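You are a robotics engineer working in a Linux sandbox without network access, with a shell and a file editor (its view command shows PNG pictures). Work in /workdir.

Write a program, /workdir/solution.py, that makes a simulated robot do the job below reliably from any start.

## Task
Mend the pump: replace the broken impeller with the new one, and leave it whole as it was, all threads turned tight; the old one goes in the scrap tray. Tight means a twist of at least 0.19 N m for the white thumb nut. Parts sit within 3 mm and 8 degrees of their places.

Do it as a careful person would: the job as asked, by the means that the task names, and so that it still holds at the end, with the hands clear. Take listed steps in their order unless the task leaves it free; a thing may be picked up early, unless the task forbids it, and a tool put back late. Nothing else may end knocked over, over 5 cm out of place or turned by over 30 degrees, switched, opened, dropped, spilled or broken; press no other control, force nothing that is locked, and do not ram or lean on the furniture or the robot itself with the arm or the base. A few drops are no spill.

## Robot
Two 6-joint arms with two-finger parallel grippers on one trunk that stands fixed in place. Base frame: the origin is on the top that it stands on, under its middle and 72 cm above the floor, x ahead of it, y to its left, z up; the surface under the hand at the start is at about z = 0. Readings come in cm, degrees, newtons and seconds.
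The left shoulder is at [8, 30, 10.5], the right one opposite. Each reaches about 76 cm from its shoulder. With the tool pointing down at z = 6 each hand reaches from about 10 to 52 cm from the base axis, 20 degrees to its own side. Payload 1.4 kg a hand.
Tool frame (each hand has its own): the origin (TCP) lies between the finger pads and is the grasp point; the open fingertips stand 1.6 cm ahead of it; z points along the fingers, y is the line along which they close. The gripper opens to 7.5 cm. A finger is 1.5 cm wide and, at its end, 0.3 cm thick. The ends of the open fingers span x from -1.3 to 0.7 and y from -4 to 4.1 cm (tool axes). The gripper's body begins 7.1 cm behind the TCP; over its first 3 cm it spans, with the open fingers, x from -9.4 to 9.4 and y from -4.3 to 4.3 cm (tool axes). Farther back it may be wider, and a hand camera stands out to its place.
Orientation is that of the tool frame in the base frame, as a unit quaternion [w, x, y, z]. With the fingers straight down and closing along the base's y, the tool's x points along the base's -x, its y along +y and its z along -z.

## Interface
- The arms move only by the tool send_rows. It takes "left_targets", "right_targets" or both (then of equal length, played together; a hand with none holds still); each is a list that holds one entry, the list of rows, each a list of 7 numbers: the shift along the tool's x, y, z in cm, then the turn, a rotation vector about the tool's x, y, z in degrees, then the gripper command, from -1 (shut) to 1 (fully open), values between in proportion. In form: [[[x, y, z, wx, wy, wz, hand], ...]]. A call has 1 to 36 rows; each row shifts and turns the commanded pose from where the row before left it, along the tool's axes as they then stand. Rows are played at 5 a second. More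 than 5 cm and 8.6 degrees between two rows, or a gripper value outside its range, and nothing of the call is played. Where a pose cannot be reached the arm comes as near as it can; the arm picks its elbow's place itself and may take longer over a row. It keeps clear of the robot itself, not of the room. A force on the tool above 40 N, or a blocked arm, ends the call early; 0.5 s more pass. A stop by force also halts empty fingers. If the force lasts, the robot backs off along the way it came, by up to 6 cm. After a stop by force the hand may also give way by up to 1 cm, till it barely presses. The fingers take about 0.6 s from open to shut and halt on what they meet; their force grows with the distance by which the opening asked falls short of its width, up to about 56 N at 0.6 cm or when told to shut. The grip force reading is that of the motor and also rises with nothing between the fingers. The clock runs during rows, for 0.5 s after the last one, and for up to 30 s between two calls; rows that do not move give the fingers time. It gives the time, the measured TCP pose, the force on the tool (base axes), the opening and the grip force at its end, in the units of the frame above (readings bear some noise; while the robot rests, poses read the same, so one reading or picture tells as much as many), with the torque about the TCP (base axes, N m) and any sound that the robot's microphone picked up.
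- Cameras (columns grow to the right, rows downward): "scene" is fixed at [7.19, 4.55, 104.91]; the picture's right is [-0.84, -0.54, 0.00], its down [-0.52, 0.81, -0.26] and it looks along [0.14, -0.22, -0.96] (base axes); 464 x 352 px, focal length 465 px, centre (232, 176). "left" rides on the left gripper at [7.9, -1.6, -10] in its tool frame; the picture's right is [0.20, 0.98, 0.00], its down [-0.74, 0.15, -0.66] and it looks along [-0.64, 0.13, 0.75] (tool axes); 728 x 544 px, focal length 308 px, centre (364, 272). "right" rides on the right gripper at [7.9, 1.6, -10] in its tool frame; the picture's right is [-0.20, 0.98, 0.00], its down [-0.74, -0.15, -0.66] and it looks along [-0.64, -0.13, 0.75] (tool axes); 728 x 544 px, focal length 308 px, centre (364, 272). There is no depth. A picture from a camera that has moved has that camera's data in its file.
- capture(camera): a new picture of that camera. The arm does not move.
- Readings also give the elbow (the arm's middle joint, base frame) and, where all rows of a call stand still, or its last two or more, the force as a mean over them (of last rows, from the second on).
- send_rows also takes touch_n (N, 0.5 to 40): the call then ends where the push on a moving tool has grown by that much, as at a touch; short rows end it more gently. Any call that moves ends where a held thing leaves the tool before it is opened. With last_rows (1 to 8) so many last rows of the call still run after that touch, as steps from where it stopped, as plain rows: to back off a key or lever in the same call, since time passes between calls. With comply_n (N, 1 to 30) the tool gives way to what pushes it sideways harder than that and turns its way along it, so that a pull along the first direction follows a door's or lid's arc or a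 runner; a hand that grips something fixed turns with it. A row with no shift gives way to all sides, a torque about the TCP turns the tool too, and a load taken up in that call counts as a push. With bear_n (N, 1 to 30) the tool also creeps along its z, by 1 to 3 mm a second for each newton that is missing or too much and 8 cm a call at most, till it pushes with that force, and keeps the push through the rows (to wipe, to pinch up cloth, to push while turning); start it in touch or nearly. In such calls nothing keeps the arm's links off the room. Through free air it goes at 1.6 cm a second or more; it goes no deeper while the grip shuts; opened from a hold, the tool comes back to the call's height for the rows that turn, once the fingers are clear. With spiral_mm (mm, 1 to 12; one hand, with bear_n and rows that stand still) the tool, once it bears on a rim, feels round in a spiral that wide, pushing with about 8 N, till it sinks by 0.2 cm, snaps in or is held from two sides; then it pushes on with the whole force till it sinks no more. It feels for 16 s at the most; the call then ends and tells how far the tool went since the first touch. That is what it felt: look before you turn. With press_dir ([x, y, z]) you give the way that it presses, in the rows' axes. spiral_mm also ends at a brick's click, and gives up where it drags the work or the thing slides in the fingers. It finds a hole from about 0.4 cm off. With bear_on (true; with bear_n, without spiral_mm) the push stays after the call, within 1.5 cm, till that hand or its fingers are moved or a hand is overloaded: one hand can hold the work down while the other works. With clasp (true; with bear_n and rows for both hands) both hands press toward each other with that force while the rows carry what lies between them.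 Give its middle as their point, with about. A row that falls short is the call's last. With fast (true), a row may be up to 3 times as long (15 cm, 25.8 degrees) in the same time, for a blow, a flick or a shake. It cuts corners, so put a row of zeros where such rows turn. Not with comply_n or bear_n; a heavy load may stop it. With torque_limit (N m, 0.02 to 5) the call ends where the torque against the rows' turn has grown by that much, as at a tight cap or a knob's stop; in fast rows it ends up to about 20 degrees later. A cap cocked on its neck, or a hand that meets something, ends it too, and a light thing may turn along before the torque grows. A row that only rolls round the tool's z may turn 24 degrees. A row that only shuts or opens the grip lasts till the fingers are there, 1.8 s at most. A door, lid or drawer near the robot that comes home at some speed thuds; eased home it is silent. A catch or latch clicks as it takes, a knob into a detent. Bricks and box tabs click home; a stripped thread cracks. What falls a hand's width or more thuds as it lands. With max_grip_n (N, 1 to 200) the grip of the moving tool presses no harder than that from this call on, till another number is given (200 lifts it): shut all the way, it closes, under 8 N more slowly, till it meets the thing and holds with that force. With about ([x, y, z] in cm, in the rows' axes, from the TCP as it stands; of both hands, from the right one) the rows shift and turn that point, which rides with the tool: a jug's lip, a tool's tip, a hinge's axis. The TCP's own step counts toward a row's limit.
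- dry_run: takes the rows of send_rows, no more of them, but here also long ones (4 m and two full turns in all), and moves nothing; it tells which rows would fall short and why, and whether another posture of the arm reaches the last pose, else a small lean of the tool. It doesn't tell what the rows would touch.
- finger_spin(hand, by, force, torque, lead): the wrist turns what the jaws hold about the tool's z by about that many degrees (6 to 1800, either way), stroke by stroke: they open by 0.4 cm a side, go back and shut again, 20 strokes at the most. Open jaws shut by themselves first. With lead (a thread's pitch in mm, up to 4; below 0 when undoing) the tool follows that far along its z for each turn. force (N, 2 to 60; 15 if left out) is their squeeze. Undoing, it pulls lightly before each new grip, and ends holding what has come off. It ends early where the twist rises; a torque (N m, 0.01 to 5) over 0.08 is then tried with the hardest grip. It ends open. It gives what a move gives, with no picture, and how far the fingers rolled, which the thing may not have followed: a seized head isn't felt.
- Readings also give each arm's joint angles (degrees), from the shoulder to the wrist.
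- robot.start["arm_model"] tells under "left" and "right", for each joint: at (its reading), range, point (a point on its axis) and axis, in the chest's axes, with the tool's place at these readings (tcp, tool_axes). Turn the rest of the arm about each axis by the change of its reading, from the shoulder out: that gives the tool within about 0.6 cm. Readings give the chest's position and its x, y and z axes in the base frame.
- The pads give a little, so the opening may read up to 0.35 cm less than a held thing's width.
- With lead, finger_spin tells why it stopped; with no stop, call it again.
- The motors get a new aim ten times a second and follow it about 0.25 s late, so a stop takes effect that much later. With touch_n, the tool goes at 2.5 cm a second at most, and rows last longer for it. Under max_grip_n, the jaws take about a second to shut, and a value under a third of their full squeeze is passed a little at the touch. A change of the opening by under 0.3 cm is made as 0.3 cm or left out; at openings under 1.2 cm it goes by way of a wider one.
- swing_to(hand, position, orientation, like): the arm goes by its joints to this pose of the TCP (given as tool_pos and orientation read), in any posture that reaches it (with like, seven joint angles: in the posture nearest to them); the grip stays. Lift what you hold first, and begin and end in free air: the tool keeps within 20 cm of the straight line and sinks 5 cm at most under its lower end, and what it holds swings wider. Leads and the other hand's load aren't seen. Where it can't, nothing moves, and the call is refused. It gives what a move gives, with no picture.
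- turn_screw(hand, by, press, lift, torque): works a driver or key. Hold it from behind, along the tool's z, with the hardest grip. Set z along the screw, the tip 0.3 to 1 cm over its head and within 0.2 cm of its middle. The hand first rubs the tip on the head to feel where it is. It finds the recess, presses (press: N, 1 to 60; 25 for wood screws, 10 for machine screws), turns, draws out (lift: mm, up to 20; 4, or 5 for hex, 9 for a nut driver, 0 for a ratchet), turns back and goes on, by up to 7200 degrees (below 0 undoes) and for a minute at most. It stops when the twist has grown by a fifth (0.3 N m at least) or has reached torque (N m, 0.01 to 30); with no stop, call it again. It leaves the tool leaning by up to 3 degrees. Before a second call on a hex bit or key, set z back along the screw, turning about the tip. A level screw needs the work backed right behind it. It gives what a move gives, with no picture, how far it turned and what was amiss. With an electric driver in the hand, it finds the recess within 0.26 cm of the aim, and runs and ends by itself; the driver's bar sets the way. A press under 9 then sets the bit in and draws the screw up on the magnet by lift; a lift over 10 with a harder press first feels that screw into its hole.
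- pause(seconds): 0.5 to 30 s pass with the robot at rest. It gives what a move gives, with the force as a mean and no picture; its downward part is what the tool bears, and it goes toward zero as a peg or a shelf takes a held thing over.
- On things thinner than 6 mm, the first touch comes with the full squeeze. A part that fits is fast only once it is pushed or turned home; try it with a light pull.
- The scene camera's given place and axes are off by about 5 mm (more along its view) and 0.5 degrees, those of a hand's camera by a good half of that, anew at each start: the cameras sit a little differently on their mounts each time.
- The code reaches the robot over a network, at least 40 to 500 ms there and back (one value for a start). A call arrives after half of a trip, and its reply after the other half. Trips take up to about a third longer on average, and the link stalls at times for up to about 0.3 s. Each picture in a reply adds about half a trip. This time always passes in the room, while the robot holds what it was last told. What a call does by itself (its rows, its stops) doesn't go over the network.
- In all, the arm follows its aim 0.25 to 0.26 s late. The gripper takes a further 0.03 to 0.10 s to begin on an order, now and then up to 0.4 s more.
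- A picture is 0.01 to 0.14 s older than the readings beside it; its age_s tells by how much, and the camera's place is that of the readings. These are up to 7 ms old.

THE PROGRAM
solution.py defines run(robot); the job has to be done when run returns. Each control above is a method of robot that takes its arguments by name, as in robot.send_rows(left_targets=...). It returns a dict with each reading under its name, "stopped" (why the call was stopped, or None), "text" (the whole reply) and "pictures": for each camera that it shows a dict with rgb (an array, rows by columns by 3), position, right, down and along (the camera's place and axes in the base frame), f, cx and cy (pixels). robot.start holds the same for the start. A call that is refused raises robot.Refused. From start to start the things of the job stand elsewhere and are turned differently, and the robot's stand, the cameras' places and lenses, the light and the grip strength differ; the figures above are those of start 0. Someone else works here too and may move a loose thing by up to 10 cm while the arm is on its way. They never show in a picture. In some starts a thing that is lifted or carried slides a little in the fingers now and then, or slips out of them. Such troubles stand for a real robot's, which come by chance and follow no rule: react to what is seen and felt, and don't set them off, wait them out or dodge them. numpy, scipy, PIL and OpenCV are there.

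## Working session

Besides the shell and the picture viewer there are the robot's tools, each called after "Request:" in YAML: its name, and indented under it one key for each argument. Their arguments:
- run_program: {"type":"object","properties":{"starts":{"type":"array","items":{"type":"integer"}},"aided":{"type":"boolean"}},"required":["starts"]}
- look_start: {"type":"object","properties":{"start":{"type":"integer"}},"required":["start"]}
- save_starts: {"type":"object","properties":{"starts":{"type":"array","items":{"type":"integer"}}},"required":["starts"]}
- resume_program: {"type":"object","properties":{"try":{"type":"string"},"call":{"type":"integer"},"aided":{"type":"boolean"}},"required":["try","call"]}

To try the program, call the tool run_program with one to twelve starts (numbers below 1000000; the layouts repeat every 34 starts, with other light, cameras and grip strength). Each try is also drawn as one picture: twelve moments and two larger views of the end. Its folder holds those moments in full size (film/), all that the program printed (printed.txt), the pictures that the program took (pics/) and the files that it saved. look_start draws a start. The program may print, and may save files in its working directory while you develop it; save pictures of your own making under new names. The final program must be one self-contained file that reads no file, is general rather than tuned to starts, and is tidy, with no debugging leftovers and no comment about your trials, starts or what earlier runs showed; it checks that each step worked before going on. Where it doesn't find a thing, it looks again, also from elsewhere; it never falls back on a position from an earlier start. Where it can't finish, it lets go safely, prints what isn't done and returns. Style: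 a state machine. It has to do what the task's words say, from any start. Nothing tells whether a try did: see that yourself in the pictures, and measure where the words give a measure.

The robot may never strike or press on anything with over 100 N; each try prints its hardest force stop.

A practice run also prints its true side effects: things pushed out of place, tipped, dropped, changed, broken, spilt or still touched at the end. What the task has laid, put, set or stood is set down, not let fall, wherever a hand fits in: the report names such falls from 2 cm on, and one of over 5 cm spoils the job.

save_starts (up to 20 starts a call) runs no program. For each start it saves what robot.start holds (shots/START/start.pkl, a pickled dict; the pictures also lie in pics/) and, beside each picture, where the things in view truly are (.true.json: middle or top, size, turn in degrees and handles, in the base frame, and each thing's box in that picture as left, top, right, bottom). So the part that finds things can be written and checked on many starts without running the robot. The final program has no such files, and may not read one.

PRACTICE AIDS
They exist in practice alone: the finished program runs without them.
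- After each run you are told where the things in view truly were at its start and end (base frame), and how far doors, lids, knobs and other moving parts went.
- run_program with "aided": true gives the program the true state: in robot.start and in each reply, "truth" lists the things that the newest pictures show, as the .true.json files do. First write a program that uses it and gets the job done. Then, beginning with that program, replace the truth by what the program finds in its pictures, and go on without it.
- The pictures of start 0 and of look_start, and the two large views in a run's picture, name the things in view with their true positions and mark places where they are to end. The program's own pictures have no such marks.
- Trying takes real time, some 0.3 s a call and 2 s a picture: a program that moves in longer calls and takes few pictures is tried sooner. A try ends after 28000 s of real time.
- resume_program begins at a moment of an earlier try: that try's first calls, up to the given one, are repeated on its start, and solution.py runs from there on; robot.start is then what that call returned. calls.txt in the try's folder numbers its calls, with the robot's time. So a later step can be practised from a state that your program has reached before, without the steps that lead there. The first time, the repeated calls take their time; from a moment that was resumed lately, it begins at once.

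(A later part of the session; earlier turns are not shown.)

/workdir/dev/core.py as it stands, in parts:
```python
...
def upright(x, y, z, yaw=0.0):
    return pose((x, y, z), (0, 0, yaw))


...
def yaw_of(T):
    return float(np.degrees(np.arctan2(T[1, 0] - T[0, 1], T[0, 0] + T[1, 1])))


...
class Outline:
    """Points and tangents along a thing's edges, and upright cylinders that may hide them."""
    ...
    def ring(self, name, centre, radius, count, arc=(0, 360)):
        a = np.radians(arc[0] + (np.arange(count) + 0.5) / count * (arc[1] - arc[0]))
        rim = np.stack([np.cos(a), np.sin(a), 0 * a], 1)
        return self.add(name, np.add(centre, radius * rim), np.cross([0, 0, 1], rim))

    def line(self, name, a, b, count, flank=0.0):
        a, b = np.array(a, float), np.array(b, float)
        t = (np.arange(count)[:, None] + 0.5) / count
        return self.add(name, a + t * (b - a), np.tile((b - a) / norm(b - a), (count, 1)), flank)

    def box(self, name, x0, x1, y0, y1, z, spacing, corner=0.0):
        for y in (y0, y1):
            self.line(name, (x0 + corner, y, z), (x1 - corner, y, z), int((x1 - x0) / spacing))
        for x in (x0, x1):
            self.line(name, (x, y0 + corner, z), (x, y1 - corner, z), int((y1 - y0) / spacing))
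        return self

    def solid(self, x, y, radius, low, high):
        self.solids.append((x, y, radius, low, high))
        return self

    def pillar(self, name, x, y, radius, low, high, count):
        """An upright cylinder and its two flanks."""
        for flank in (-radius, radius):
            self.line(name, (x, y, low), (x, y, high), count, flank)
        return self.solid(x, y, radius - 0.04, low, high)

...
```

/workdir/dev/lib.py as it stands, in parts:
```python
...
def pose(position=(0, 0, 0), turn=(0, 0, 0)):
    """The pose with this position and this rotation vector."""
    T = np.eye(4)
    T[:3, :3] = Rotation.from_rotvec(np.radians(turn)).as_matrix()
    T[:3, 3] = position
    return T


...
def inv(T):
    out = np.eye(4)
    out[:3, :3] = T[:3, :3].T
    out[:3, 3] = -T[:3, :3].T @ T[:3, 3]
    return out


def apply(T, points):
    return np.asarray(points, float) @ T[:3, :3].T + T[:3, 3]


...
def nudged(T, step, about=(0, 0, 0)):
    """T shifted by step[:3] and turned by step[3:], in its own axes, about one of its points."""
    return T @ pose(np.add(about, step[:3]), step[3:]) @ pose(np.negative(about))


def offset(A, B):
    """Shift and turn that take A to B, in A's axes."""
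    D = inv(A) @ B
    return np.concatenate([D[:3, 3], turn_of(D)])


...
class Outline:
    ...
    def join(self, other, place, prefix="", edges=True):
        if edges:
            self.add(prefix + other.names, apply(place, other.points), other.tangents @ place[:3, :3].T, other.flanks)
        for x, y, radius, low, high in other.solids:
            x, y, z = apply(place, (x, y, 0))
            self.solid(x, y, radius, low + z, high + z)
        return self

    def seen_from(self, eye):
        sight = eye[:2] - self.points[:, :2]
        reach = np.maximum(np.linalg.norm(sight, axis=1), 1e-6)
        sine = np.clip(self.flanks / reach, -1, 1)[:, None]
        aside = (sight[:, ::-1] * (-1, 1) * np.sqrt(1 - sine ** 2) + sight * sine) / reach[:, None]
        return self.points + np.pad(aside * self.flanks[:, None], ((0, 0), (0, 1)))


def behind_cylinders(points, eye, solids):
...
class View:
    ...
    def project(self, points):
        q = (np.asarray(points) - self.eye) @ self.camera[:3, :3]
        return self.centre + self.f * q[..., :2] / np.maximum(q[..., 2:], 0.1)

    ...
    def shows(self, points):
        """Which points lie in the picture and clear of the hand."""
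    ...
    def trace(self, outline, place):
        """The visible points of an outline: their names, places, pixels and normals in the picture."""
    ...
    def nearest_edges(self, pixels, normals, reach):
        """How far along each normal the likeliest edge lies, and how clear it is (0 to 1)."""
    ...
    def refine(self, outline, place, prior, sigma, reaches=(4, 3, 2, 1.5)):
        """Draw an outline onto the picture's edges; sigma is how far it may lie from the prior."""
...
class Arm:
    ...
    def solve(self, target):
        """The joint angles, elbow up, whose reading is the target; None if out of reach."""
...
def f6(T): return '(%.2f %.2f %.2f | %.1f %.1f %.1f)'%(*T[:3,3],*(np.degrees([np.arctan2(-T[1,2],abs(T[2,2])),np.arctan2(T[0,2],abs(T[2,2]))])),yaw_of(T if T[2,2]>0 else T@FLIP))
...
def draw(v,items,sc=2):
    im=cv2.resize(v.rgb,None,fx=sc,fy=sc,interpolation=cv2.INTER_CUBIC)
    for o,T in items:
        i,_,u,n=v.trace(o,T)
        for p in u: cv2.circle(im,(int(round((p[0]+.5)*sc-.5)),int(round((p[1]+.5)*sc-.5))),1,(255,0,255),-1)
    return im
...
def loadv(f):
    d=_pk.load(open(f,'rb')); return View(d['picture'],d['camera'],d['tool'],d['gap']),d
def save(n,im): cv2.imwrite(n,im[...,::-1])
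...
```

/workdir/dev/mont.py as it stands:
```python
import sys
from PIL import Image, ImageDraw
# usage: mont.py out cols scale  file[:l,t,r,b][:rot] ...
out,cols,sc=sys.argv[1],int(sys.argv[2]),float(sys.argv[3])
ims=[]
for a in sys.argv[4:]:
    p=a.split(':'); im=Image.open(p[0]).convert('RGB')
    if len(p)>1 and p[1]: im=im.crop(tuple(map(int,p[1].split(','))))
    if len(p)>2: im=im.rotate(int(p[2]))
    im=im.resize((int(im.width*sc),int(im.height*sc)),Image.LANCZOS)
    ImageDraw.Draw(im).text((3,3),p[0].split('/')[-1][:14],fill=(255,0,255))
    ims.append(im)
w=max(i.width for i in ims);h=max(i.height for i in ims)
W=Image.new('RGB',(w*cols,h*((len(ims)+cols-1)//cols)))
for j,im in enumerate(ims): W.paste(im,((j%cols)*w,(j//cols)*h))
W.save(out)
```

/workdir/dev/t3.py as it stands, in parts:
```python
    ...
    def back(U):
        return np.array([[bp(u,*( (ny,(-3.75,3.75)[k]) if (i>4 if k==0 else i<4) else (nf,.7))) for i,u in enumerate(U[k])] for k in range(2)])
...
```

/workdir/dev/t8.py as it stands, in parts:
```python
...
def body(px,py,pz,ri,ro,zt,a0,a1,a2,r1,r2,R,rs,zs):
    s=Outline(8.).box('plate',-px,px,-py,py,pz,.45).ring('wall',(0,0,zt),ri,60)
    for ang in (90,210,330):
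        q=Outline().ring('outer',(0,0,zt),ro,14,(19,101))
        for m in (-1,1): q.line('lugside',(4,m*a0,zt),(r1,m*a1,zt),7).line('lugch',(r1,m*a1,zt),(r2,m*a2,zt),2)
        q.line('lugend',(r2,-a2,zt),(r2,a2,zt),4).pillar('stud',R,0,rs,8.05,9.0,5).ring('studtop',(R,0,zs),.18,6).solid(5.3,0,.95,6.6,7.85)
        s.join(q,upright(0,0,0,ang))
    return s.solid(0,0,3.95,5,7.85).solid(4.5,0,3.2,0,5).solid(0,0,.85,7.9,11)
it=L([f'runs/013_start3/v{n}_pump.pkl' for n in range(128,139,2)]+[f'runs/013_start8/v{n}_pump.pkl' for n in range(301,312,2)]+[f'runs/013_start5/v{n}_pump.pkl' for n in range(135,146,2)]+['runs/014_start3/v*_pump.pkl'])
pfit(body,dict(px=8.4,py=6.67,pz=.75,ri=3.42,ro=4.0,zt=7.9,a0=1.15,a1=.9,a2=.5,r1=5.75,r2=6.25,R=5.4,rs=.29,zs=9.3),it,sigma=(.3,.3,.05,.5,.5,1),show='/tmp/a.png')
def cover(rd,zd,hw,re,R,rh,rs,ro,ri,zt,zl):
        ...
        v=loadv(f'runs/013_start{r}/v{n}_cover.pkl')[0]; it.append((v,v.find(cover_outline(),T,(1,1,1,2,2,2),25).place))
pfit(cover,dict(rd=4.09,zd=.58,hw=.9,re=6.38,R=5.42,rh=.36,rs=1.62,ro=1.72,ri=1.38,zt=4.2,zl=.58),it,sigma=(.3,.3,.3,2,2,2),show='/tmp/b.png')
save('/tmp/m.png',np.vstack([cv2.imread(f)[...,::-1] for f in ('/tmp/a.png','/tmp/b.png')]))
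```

View /tmp/m.png

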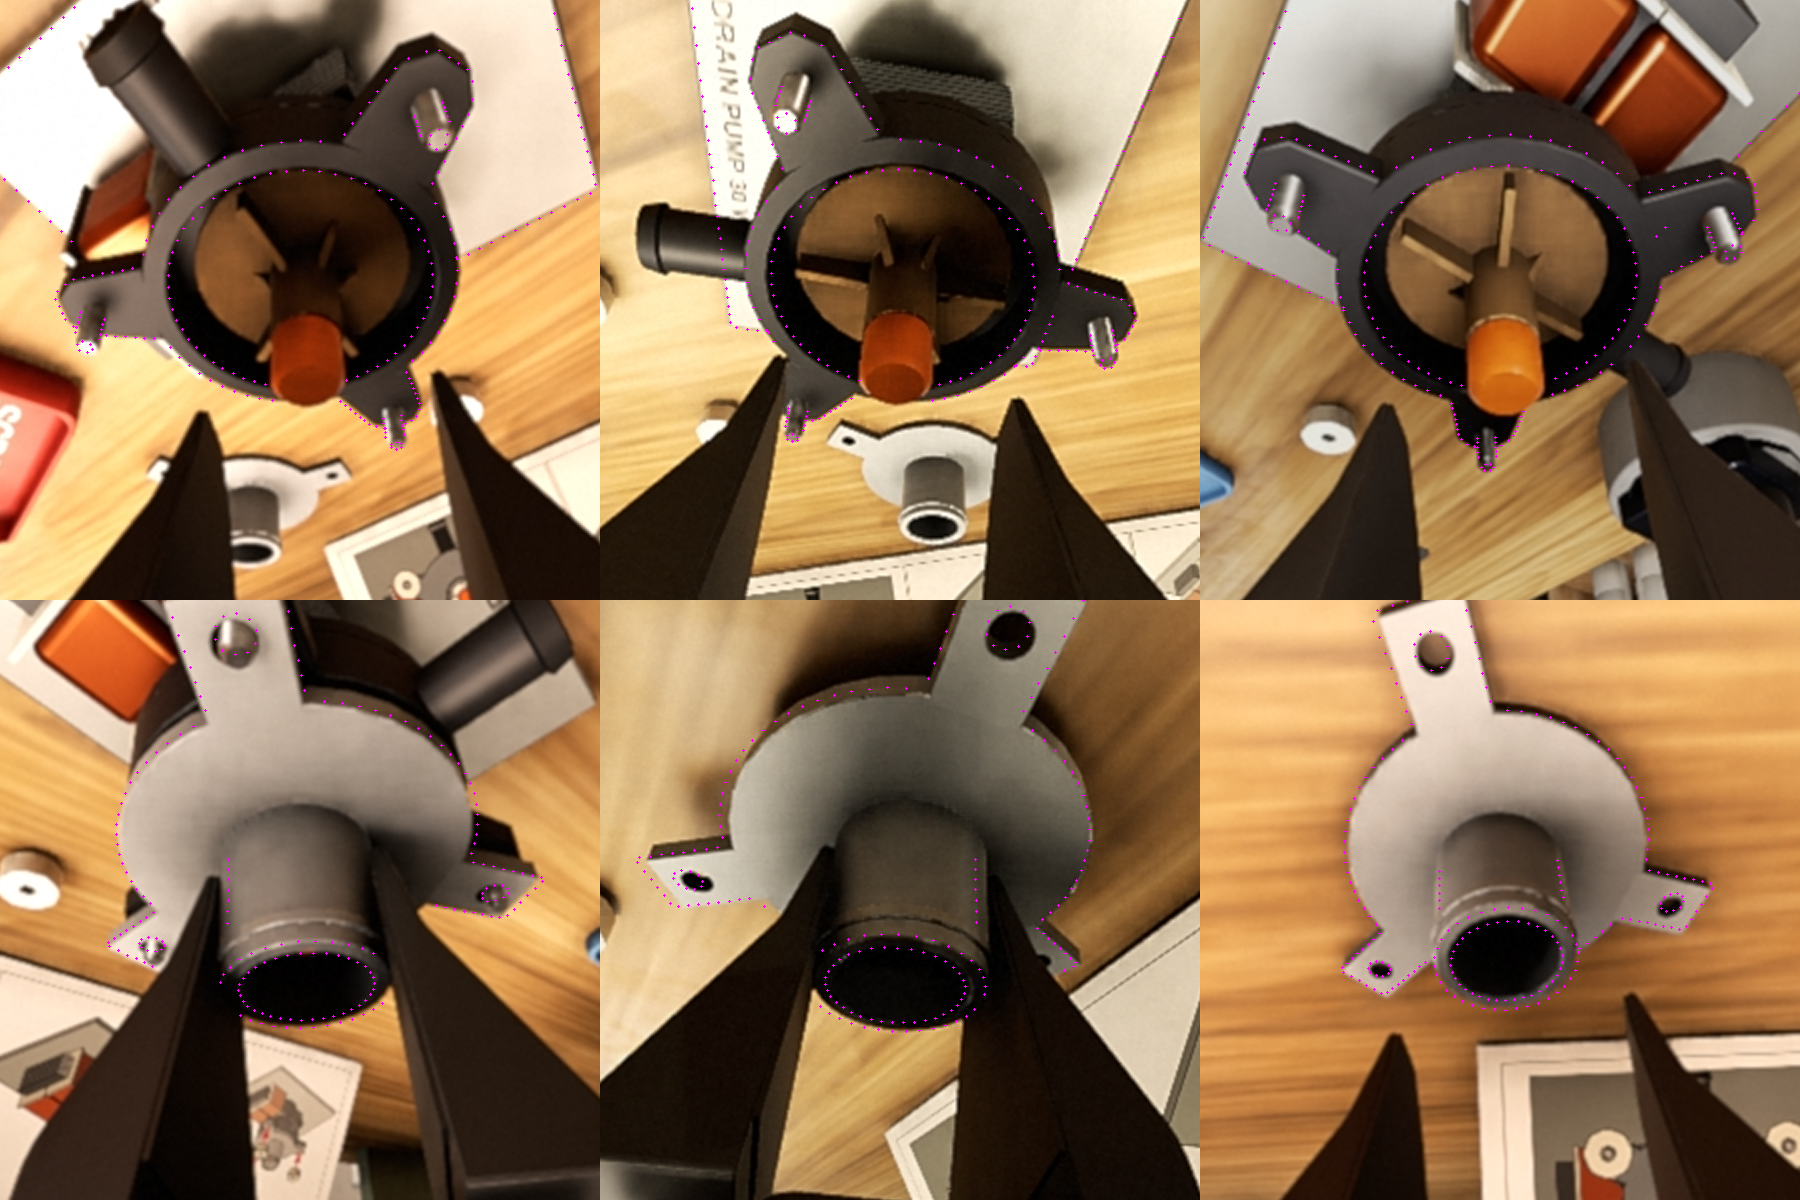

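```bash
cd /workdir; cat > dev/pfit.py <<'E'
import sys,glob; sys.path.insert(0,'/workdir/dev')
from lib import *
def pfit(build,p0,items,sigma=(.3,.3,.3,1,1,1),prior=.1,its=6,show=None,fix=(),half=300,sc=2):
    """items: (view,place). joint fit of params and poses"""
    keys=list(p0); p=np.array([p0[k] for k in keys],float); Ps=[T for v,T in items]
    pr=np.array([1e-3 if k in fix else prior for k in keys])
    for it in range(its):
        o=build(**dict(zip(keys,p))); H=np.diag(1/pr**2); g=-(p-np.array(list(p0.values())))/pr**2; sc_=[]; hits={}; back=[]
        oo=[build(**dict(zip(keys,p+1e-3*np.eye(len(p))[k]))) for k in range(len(p))]
        for j,(v,T0) in enumerate(items):
            f=v.refine(o,Ps[j],T0,np.array(sigma),(4,3,2,1.5) if it==0 else (2.5,2,1.5)); T=Ps[j]=f.place; sc_.append(f.score)
            for n,h in zip(f.names,f.hits): hits.setdefault(n,[]).append(h)
            eye=apply(inv(T),v.eye); pts=o.seen_from(eye); seen=v.shows(apply(T,pts))&~behind_cylinders(pts,eye,o.solids)
            _,pts,px,nn=v.trace(o,T); away,w=v.nearest_edges(px,nn,2.5 if it<3 else 1.5); w=w/(1+(away/(1.2 if it<3 else .7))**2)**2
            Jp=np.stack([((v.project(apply(T,q.seen_from(eye)[seen]))-px)*nn).sum(1)/1e-3 for q in oo],1)
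            Jt=np.stack([((v.project(apply(nudged(T,1e-3*d,o.middle),pts))-px)*nn).sum(1)/1e-3 for d in np.eye(6)],1)
            A=Jt.T@(Jt*w[:,None])+np.diag(1/np.square(sigma)); B=Jt.T@(Jp*w[:,None])
            gt=Jt.T@(w*away)-offset(T0@pose(o.middle),T@pose(o.middle))/np.square(sigma)
            H+=Jp.T@(Jp*w[:,None])-B.T@np.linalg.solve(A,B); g+=Jp.T@(w*away)-B.T@np.linalg.solve(A,gt); back.append((A,B,gt))
        dp=np.linalg.solve(H,g); p=p+dp
        Ps=[nudged(T,np.linalg.solve(A,gt-B@dp),o.middle) for T,(A,B,gt) in zip(Ps,back)]
    sd=np.sqrt(np.diag(np.linalg.inv(H)))
    print(' '.join(f'{k}={a:.3f}({s:.3f})' for k,a,s in zip(keys,p,sd))); print(' scores',np.round(sc_,2),{n:round(float(np.mean(h)),2) for n,h in hits.items()})
    o=build(**dict(zip(keys,p)))
    if show:
        ims=[]
        for (v,_),T in list(zip(items,Ps))[::max(1,len(items)//3)][:3]:
            im=np.pad(draw(v,[(o,T)],sc),((400,400),(400,400),(0,0))); c=(v.project(apply(T,o.middle))*sc+400).astype(int); ims.append(im[c[1]-half:c[1]+half,c[0]-half:c[0]+half])
        save(show,np.hstack(ims))
    return Ps
def L(pat): return [(lambda v,d:(v,d['P']))(*loadv(f)) for g in pat for f in sorted(glob.glob(g))]
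E
sed -i "s/show='\/tmp\/a.png'/show='\/tmp\/a.png',fix=('zt','R','pz')/; s/show='\/tmp\/b.png'/show='\/tmp\/b.png',fix=('zd','R','zl')/; s/s.solid(0,0,3.95,5,7.85)/s.solid(0,0,3.95,5,7.8)/" dev/t8.py; python3 dev/t8.py
```

```text
px=8.401(0.006) py=6.673(0.004) pz=0.750(0.001) ri=3.491(0.003) ro=4.051(0.003) zt=7.900(0.001) a0=1.142(0.005) a1=0.864(0.007) a2=0.377(0.016) r1=5.766(0.017) r2=6.257(0.006) R=5.400(0.001) rs=0.296(0.003) zs=9.350(0.009)
 scores [0.88 0.86 0.84 0.77 0.84 0.85 0.84 0.88 0.84 0.87 0.8  0.77 0.87 0.87 0.84 0.81 0.85 0.84 0.82 0.89 0.82 0.83 0.9  0.84 0.82] {'plate': 0.87, 'wall': 0.94, 'outer': 0.9, 'lugside': 0.92, 'lugch': 0.86, 'lugend': 0.78, 'stud': 0.6, 'studtop': 0.55}
rd=4.114(0.004) zd=0.580(0.001) hw=0.912(0.002) re=6.322(0.005) R=5.420(0.001) rh=0.367(0.003) rs=1.638(0.009) ro=1.733(0.005) ri=1.366(0.003) zt=4.179(0.007) zl=0.580(0.001)
 scores [0.69 0.7  0.71 0.76 0.92 0.76 0.78 0.78 0.75 0.83 0.74 0.77 0.78 0.84 0.93 0.9  0.92 0.91 0.9  0.89 0.93 0.91 0.9  0.91] {'spout': 0.69, 'bore': 0.78, 'neck': 0.45, 'lugside': 0.93, 'lugend': 0.95, 'hole': 0.85, 'disc': 0.93}
```

View /tmp/m.png

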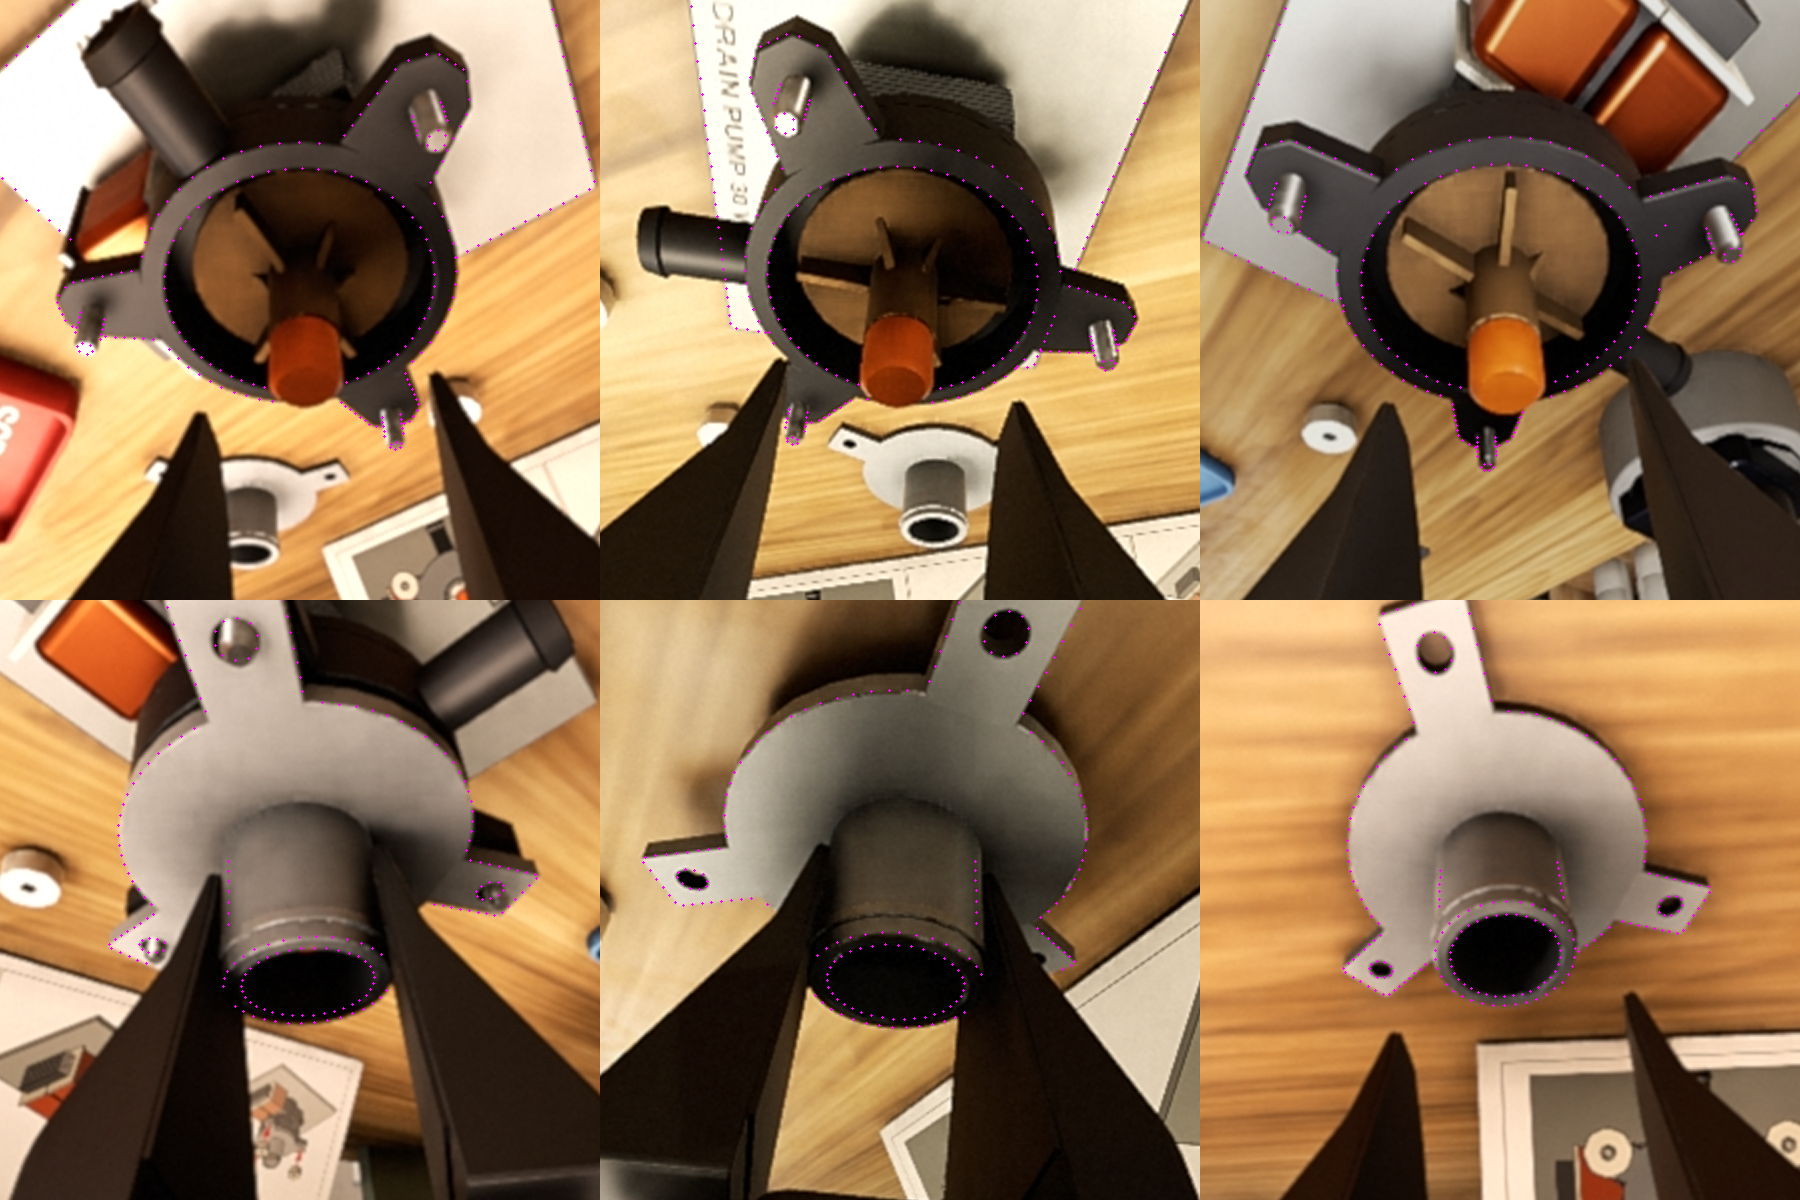

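```bash
cd /workdir; R=runs/014_start3; python3 dev/mont.py /tmp/m.png 4 1.6 $R/v144_ready.png:220,130,520,430 $R/v153_cap.png:220,130,520,430 $R/v155_load.png:220,130,520,430 $R/v159_laid.png:220,130,520,430 $R/v161_pump.png:220,80,520,380 $R/v167_ready.png:220,130,520,430 $R/v175_old.png:220,130,520,430 $R/v177_load.png:220,130,520,430 $R/v181_laid.png:220,130,520,430 $R/v183_pump.png:220,80,520,380 $R/v185_pump.png:220,80,520,380 $R/v187_pump.png:220,80,520,380; cat $R/printed.txt | cut -c1-260 | tail -50
```

```text
  #141 see pump 0.89 n=62 (26.12 -6.67 0.04 | 0.2 0.1 -100.7) | body[26.9,-6.6,5.2]y-101t0 cap[26.9,-6.6,10.3]y-101t0 bro[26.9,-6.5,8.0]y-101t0
  #143 t=410.4 ready (26.12 -6.60 9.83 | 0.1 0.5 49.1) lag=[-0.13 -0.21 -0.05] F=[0.8 1.7 1.9] Tz=0.04 gap=3.61   | body[26.9,-6.6,5.2]y-101t0 cap[26.9,-6.6,10.3]y-101t0 bro[26.9,-6.5,8.0]y-101t0
  #144 pic ready
  #145 t=412.1 shut (26.11 -6.58 9.81 | -0.1 0.3 49.2) lag=[-0.12 -0.23 -0.03] F=[-0.4 -1.7 -0.4] Tz=0.08 gap=1.56   | body[26.9,-6.6,5.2]y-101t0 cap[26.8,-6.6,10.3]y-101t0 bro[26.9,-6.5,8.0]y-101t0
  #146 t=413.5 lift (26.23 -6.67 9.83 | 0.1 0.4 48.9) lag=[-0.12 -0.02  0.21] F=[-2.2 -1.9 -4. ] Tz=0.02 gap=1.56   | body[26.9,-6.6,5.2]y-101t0 cap[26.8,-6.6,10.3]y-102t0 bro[26.9,-6.5,8.0]y-101t0
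  #147 t=414.9 lift (26.25 -6.66 9.89 | -0.2 0.7 49.0) lag=[-0.14 -0.02  0.37] F=[ -2.8  -3.1 -11.3] Tz=0.05 gap=1.56   | body[26.9,-6.6,5.2]y-101t0 cap[26.8,-6.6,10.3]y-102t0 bro[26.9,-6.5,8.0]y-101t0
  #148 t=416.4 lift (26.27 -6.63 10.28 | 0.0 0.5 49.0) lag=[-0.16 -0.06  0.17] F=[-0.8 -0.6 -2. ] Tz=0.0 gap=1.56  {'heard': 'pop'} | body[26.9,-6.6,5.2]y-101t0 cap[26.9,-6.5,10.7]y-103t1 bro[26.9,-6.5,8.0]y-101t0
  #149 t=417.8 lift (26.31 -6.67 10.47 | 0.1 0.4 48.9) lag=[-0.2  -0.02  0.17] F=[ 0.1  0.3 -2.5] Tz=0.01 gap=1.56   | body[26.9,-6.6,5.2]y-101t0 cap[26.9,-6.5,10.9]y-103t1 bro[26.9,-6.5,8.0]y-101t0
  #150 t=419.3 lift (26.45 -6.42 10.80 | 0.6 -0.0 48.9) lag=[-0.35 -0.27  0.04] F=[-0.8 -1.  -1.5] Tz=0.0 gap=1.56   | body[26.9,-6.6,5.2]y-101t0 cap[27.1,-6.3,11.3]y-103t1 bro[26.9,-6.5,8.0]y-101t0
  #151 t=420.7 lift (26.43 -6.37 10.93 | 0.6 -0.0 49.1) lag=[-0.33 -0.32  0.12] F=[-0.5 -1.2 -2.6] Tz=-0.02 gap=1.56   | body[26.9,-6.6,5.2]y-101t0 cap[27.1,-6.3,11.4]y-103t1 bro[26.9,-6.5,8.0]y-101t0
  #152 t=422.0 lift (26.43 -6.37 11.12 | 0.6 -0.0 49.1) lag=[-0.33 -0.32  0.13] F=[-0.1 -1.  -2. ] Tz=0.04 gap=1.56   | body[26.9,-6.6,5.2]y-101t0 cap[27.1,-6.3,11.6]y-103t1 bro[26.9,-6.5,8.0]y-101t0
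  #153 pic cap
  #155 see load 0.47 n=17 (15.14 6.35 1.50 | -0.2 0.4 75.7) | cap[15.9,6.5,2.1]y-76t1
  #155 t=426.6 above (15.24 6.54 1.81 | 0.2 0.2 75.6) lag=[-0.28 -0.05 -0.31] F=[ 0.7 -0.6  1.2] Tz=0.01 gap=1.56   | cap[15.9,6.5,2.1]y-76t1
  #156 t=430.1 touch (15.19 6.79 0.53 | 0.4 0.2 75.8) lag=[0. 0. 0.] F=[0.6 3.1 1.8] Tz=0.0 gap=1.56 stopped in row 12 (right hand): the force on the tool changed by as mu  | cap[16.0,6.7,0.8]y-76t1
  #159 see laid 0.70 n=30 (15.19 6.74 0.22 | -0.0 0.0 75.8) | cap[16.0,6.7,0.8]y-77t0
== state old at call 159
  #161 see pump 0.97 n=61 (26.14 -6.67 0.03 | 0.0 -0.1 -100.9) | body[26.9,-6.6,5.2]y-101t0 bro[26.9,-6.5,8.0]y-101t0
  #163 see pump 0.79 n=62 (26.22 -6.70 -0.02 | -0.1 0.0 -101.0) | body[26.9,-6.6,5.2]y-101t0 bro[26.9,-6.5,8.0]y-101t0
  #165 see pump 0.88 n=64 (26.10 -6.69 0.03 | 0.2 0.1 -100.8) | body[26.9,-6.6,5.2]y-101t0 bro[26.9,-6.5,8.0]y-101t0
  #166 t=448.6 ready (26.00 -6.72 8.22 | -0.1 0.2 49.6) lag=[ 0.07 -0.   -0.14] F=[1.2 1.3 1.5] Tz=0.0 gap=3.27   | body[26.9,-6.6,5.2]y-101t0 bro[26.9,-6.5,8.0]y-101t0
  #167 pic ready
  #168 t=450.3 shut (26.01 -6.71 8.20 | -0.2 0.1 49.6) lag=[ 0.07 -0.01 -0.12] F=[ 0.1 -0.8  2.5] Tz=0.06 gap=1.63   | body[26.9,-6.6,5.2]y-101t0 bro[26.9,-6.6,8.0]y-101t0
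  #169 t=451.7 lift (26.03 -6.69 8.26 | -0.1 -0.0 49.6) lag=[ 0.05 -0.02  0.12] F=[-1.1 -2.4 -1.9] Tz=0.05 gap=1.63   | body[26.9,-6.6,5.2]y-101t0 bro[26.9,-6.5,8.0]y-101t0
  #170 t=453.2 lift (26.03 -6.69 8.56 | -0.3 0.0 49.6) lag=[ 0.05 -0.02  0.13] F=[-1.4 -2.6 -1.7] Tz=0.03 gap=1.63   | body[26.9,-6.6,5.2]y-101t0 bro[26.9,-6.5,8.4]y-101t0
  #171 t=454.6 lift (26.05 -6.69 8.99 | -0.3 0.1 49.6) lag=[ 0.03 -0.03  0.09] F=[-1.3 -2.4 -1.8] Tz=0.07 gap=1.63   | body[26.9,-6.6,5.2]y-101t0 bro[26.9,-6.5,8.8]y-101t0
  #172 t=456.5 lift (26.03 -6.66 9.90 | -0.4 0.1 49.7) lag=[ 0.06 -0.06  0.19] F=[-1.5 -2.  -2. ] Tz=0.04 gap=1.63   | body[26.9,-6.6,5.2]y-101t0 bro[26.9,-6.5,9.7]y-101t0
  #173 t=458.3 lift (26.13 -6.69 10.86 | -0.4 0.1 49.5) lag=[-0.05 -0.02  0.22] F=[ 0.1 -0.8 -1.5] Tz=0.03 gap=1.63   | body[26.9,-6.6,5.2]y-101t0 bro[26.9,-6.5,10.6]y-101t0
  #174 t=460.6 lift (26.19 -6.51 12.55 | -0.0 -0.3 49.7) lag=[-0.11 -0.21  0.03] F=[ 0.  -1.8 -2.2] Tz=0.0 gap=1.63   | body[26.9,-6.6,5.2]y-101t0 bro[27.0,-6.4,12.4]y-101t0
  #175 pic old
  #177 see load 0.66 n=53 (24.93 -29.69 1.40 | -1.1 0.8 41.4) | bro[26.1,-29.5,2.9]y-110t0 tray[22.9,-29.5,1.3]y-77t0
  #177 t=465.5 above (24.97 -29.61 3.00 | -0.5 0.1 41.4) lag=[-0.08  0.2   0.15] F=[ 0.1 -0.3  0.8] Tz=-0.05 gap=1.63   | bro[26.1,-29.5,2.9]y-110t0 tray[22.9,-29.5,1.3]y-77t0
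  #178 t=468.6 touch (24.84 -29.49 1.99 | -0.5 0.3 41.9) lag=[0. 0. 0.] F=[-3.6 -0.6  3.5] Tz=0.01 gap=1.6 stopped in row 11 (right hand): the force on the tool changed by as mu  | bro[26.0,-29.3,1.9]y-109t0 tray[22.9,-29.5,1.3]y-77t0
  #181 see laid 0.63 n=60 (24.86 -29.56 0.42 | 0.1 -0.1 41.9) | bro[26.0,-29.3,1.9]y-109t0 tray[22.9,-29.5,1.3]y-77t0
  #183 see pump 0.95 n=59 (26.25 -6.77 0.01 | -0.0 -0.1 -101.1) | body[26.9,-6.6,5.2]y-101t0
  #185 see pump 0.79 n=62 (26.21 -6.66 0.01 | -0.0 0.0 -100.9) | body[26.9,-6.6,5.2]y-101t0
  #187 see pump 0.88 n=64 (26.16 -6.70 0.02 | 0.2 0.1 -100.8) | body[26.9,-6.6,5.2]y-101t0
== state new at call 187
Traceback (most recent call last):
  File "solution.py", line 938, in run
    l=Worker(Arm(robot,'left'),b); l.arm.go(pointing_down(*(l.arm.base+polar(27,0)),15.5,0),4); print(l.arm.find_fingers().score)
             ~~~^^^^^^^^^^^^^^
  File "solution.py", line 442, in __init__
    self.given_mount = inv(self.read) @ camera_pose(robot.start["pictures"][side])
                                                    ~~~~~~~~~~~~~~~~~~~~~~~^^^^^^
KeyError: 'left'
```

View /tmp/m.png

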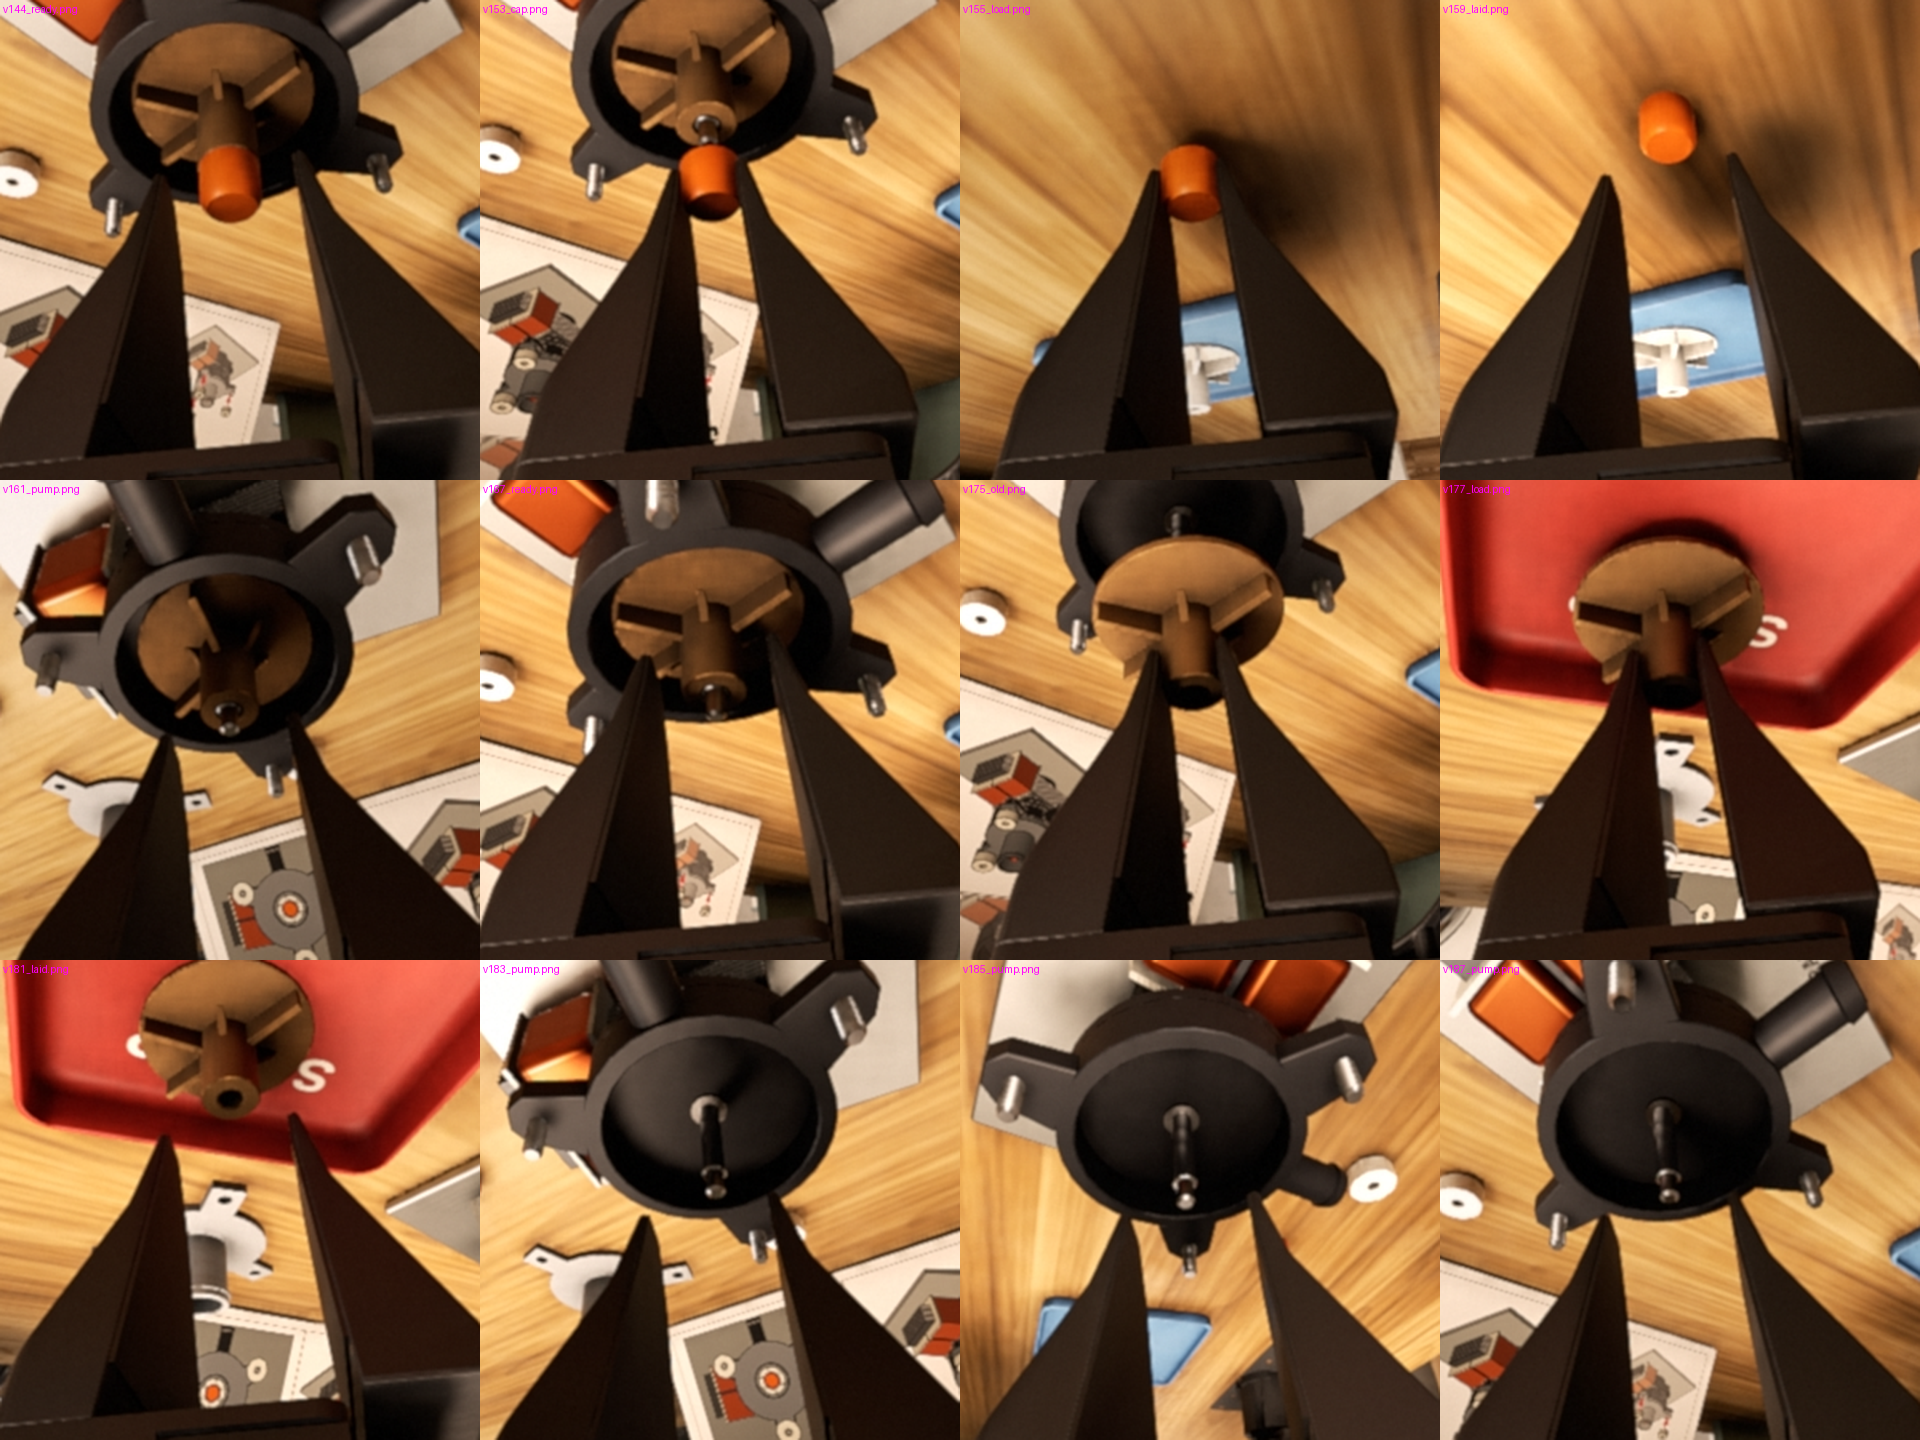

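```bash
cd /workdir; cat > dev/t9.py <<'E'
from pfit import *
R='runs/014_start3/'
def cap(r,rt,zt,rb,zb):
    return Outline(.8).ring('top',(0,0,zt),rt,28).ring('foot',(0,0,zb),rb,28).pillar('side',0,0,r,.2,1.3,6)
def B():
    s=Outline(8.).box('plate',-8.4,8.4,-6.67,6.67,.75,.45).ring('wall',(0,0,7.9),3.5,60)
    for ang in (90,210,330):
        q=Outline().ring('outer',(0,0,7.9),4.05,14,(19,101))
        for m in (-1,1): q.line('lugside',(4,m*1.14,7.9),(5.77,m*.86,7.9),7).line('lugch',(5.77,m*.86,7.9),(6.26,m*.38,7.9),2)
        s.join(q,upright(0,0,0,ang))
    return s.solid(0,0,3.95,5,7.85).solid(4.5,0,3.2,0,5).solid(0,0,.85,7.9,11)
def pumps(pat): return [(v,v.refine(B(),T,T,np.array((.3,.3,.3,1,1,1))).place) for v,T in L(pat)]
it=pumps([f'runs/013_start3/v{n}_pump.pkl' for n in range(128,139,2)]+[f'runs/013_start8/v{n}_pump.pkl' for n in range(301,312,2)]+[f'runs/013_start5/v{n}_pump.pkl' for n in range(135,146,2)])
pfit(cap,dict(r=.85,rt=.8,zt=1.45,rb=.83,zb=.03),[(v,T@upright(0,0,9.5)) for v,T in it],sigma=(.05,.05,.01,.1,.1,.1),show='/tmp/a.png',half=200,sc=4)
def imp(rd,zd,rh,rb,zt,t,zv,rv,zv0):
    s=Outline(1.5).ring('disc',(0,0,zd),rd,60).ring('hub',(0,0,zt),rh,24).ring('bore',(0,0,zt),rb,12).pillar('side',0,0,rh,1.5,2.9,6).solid(0,0,.8,0,1.5)
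    for a in range(30,360,60):
        q=Outline()
        for m in (-1,1): q.line(f'vane{a}',(1.0,m*t,zv0),(rv,m*t,zv),6)
        s.join(q,upright(0,0,0,a))
    return s
it2=[(v,T@upright(0,0,6.5)) for v,T in pumps([R+'v16[135]_pump.pkl'])]
for n in ('v177_load','v181_laid'):
    v,d=loadv(R+n+'.pkl'); T=d['P']; it2.append((v,T@upright(0,0,0,-109-yaw_of(T))))
it2+=[(v,T@upright(0,0,6.5)) for v,T in it[::2]]
Ps=pfit(imp,dict(rd=2.9,zd=.3,rh=.85,rb=.4,zt=3.0,t=.11,zv=1.1,rv=2.8,zv0=1.1),it2,sigma=(.05,.05,.02,.3,.3,3),show='/tmp/b.png',half=300,sc=4,prior=.2)
print([f6(inv(T0)@T) for T,(v,T0) in zip(Ps,it2)])
a,b=[cv2.imread(f)[...,::-1] for f in ('/tmp/a.png','/tmp/b.png')]
save('/tmp/m.png',np.vstack([np.pad(a,((0,0),(0,600),(0,0))),b]))
E
python3 dev/t9.py; python3 dev/mont.py /tmp/s.png 4 1 $(for i in 0 2 3 7 8 11 13 17 18 21 26 30; do echo shots/$i/pics/*scene.png; done); ls shots/0 shots/0/pics
```

```text
r=0.892(0.005) rt=0.859(0.006) zt=1.417(0.016) rb=0.873(0.009) zb=0.136(0.022)
 scores [0.6  0.55 0.57 0.62 0.55 0.73 0.62 0.62 0.6  0.67 0.69 0.81 0.56 0.62 0.75 0.75 0.62 0.56] {'top': 0.51, 'foot': 0.74, 'side': 0.8}
rd=2.899(0.005) zd=0.385(0.019) rh=0.893(0.005) rb=0.437(0.016) zt=3.096(0.018) t=0.133(0.004) zv=1.125(0.024) rv=2.801(0.200) zv0=1.223(0.022)
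 scores [0.61 0.7  0.66 0.48 0.52 0.51 0.64 0.6  0.61 0.59 0.6  0.49 0.65 0.62] {'disc': 0.84, 'hub': 0.43, 'bore': 0.23, 'side': 0.69, 'vane30': 0.9, 'vane90': 0.86, 'vane150': 0.04, 'vane210': 0.1, 'vane270': 0.83, 'vane330': 0.16}
['(-0.02 0.02 -0.00 | 0.0 -0.0 -0.3)', '(-0.03 0.02 0.01 | 0.0 0.0 0.0)', '(-0.03 0.01 0.01 | 0.1 -0.0 -0.5)', '(0.03 -0.05 -0.01 | -0.0 0.1 -0.8)', '(0.03 -0.02 -0.00 | -0.0 -0.0 2.1)', '(-0.02 0.02 -0.00 | -0.0 0.0 -0.3)', '(-0.03 0.01 0.01 | 0.1 -0.1 -0.4)', '(-0.04 0.01 0.01 | -0.0 -0.0 0.0)', '(0.00 0.01 -0.00 | 0.1 0.0 -1.0)', '(0.01 0.02 -0.00 | -0.0 0.1 -1.0)', '(0.01 -0.00 0.00 | 0.0 -0.1 -0.9)', '(0.00 0.02 -0.00 | -0.0 0.1 0.2)', '(0.00 0.03 0.01 | 0.1 -0.1 -0.3)', '(-0.00 0.04 -0.00 | 0.1 -0.1 -0.1)']
shots/0:
pics
start.pkl

shots/0/pics:
000_left.json
000_left.png
000_left.true.json
000_right.json
000_right.png
000_right.true.json
000_scene.json
000_scene.png
000_scene.true.json
```

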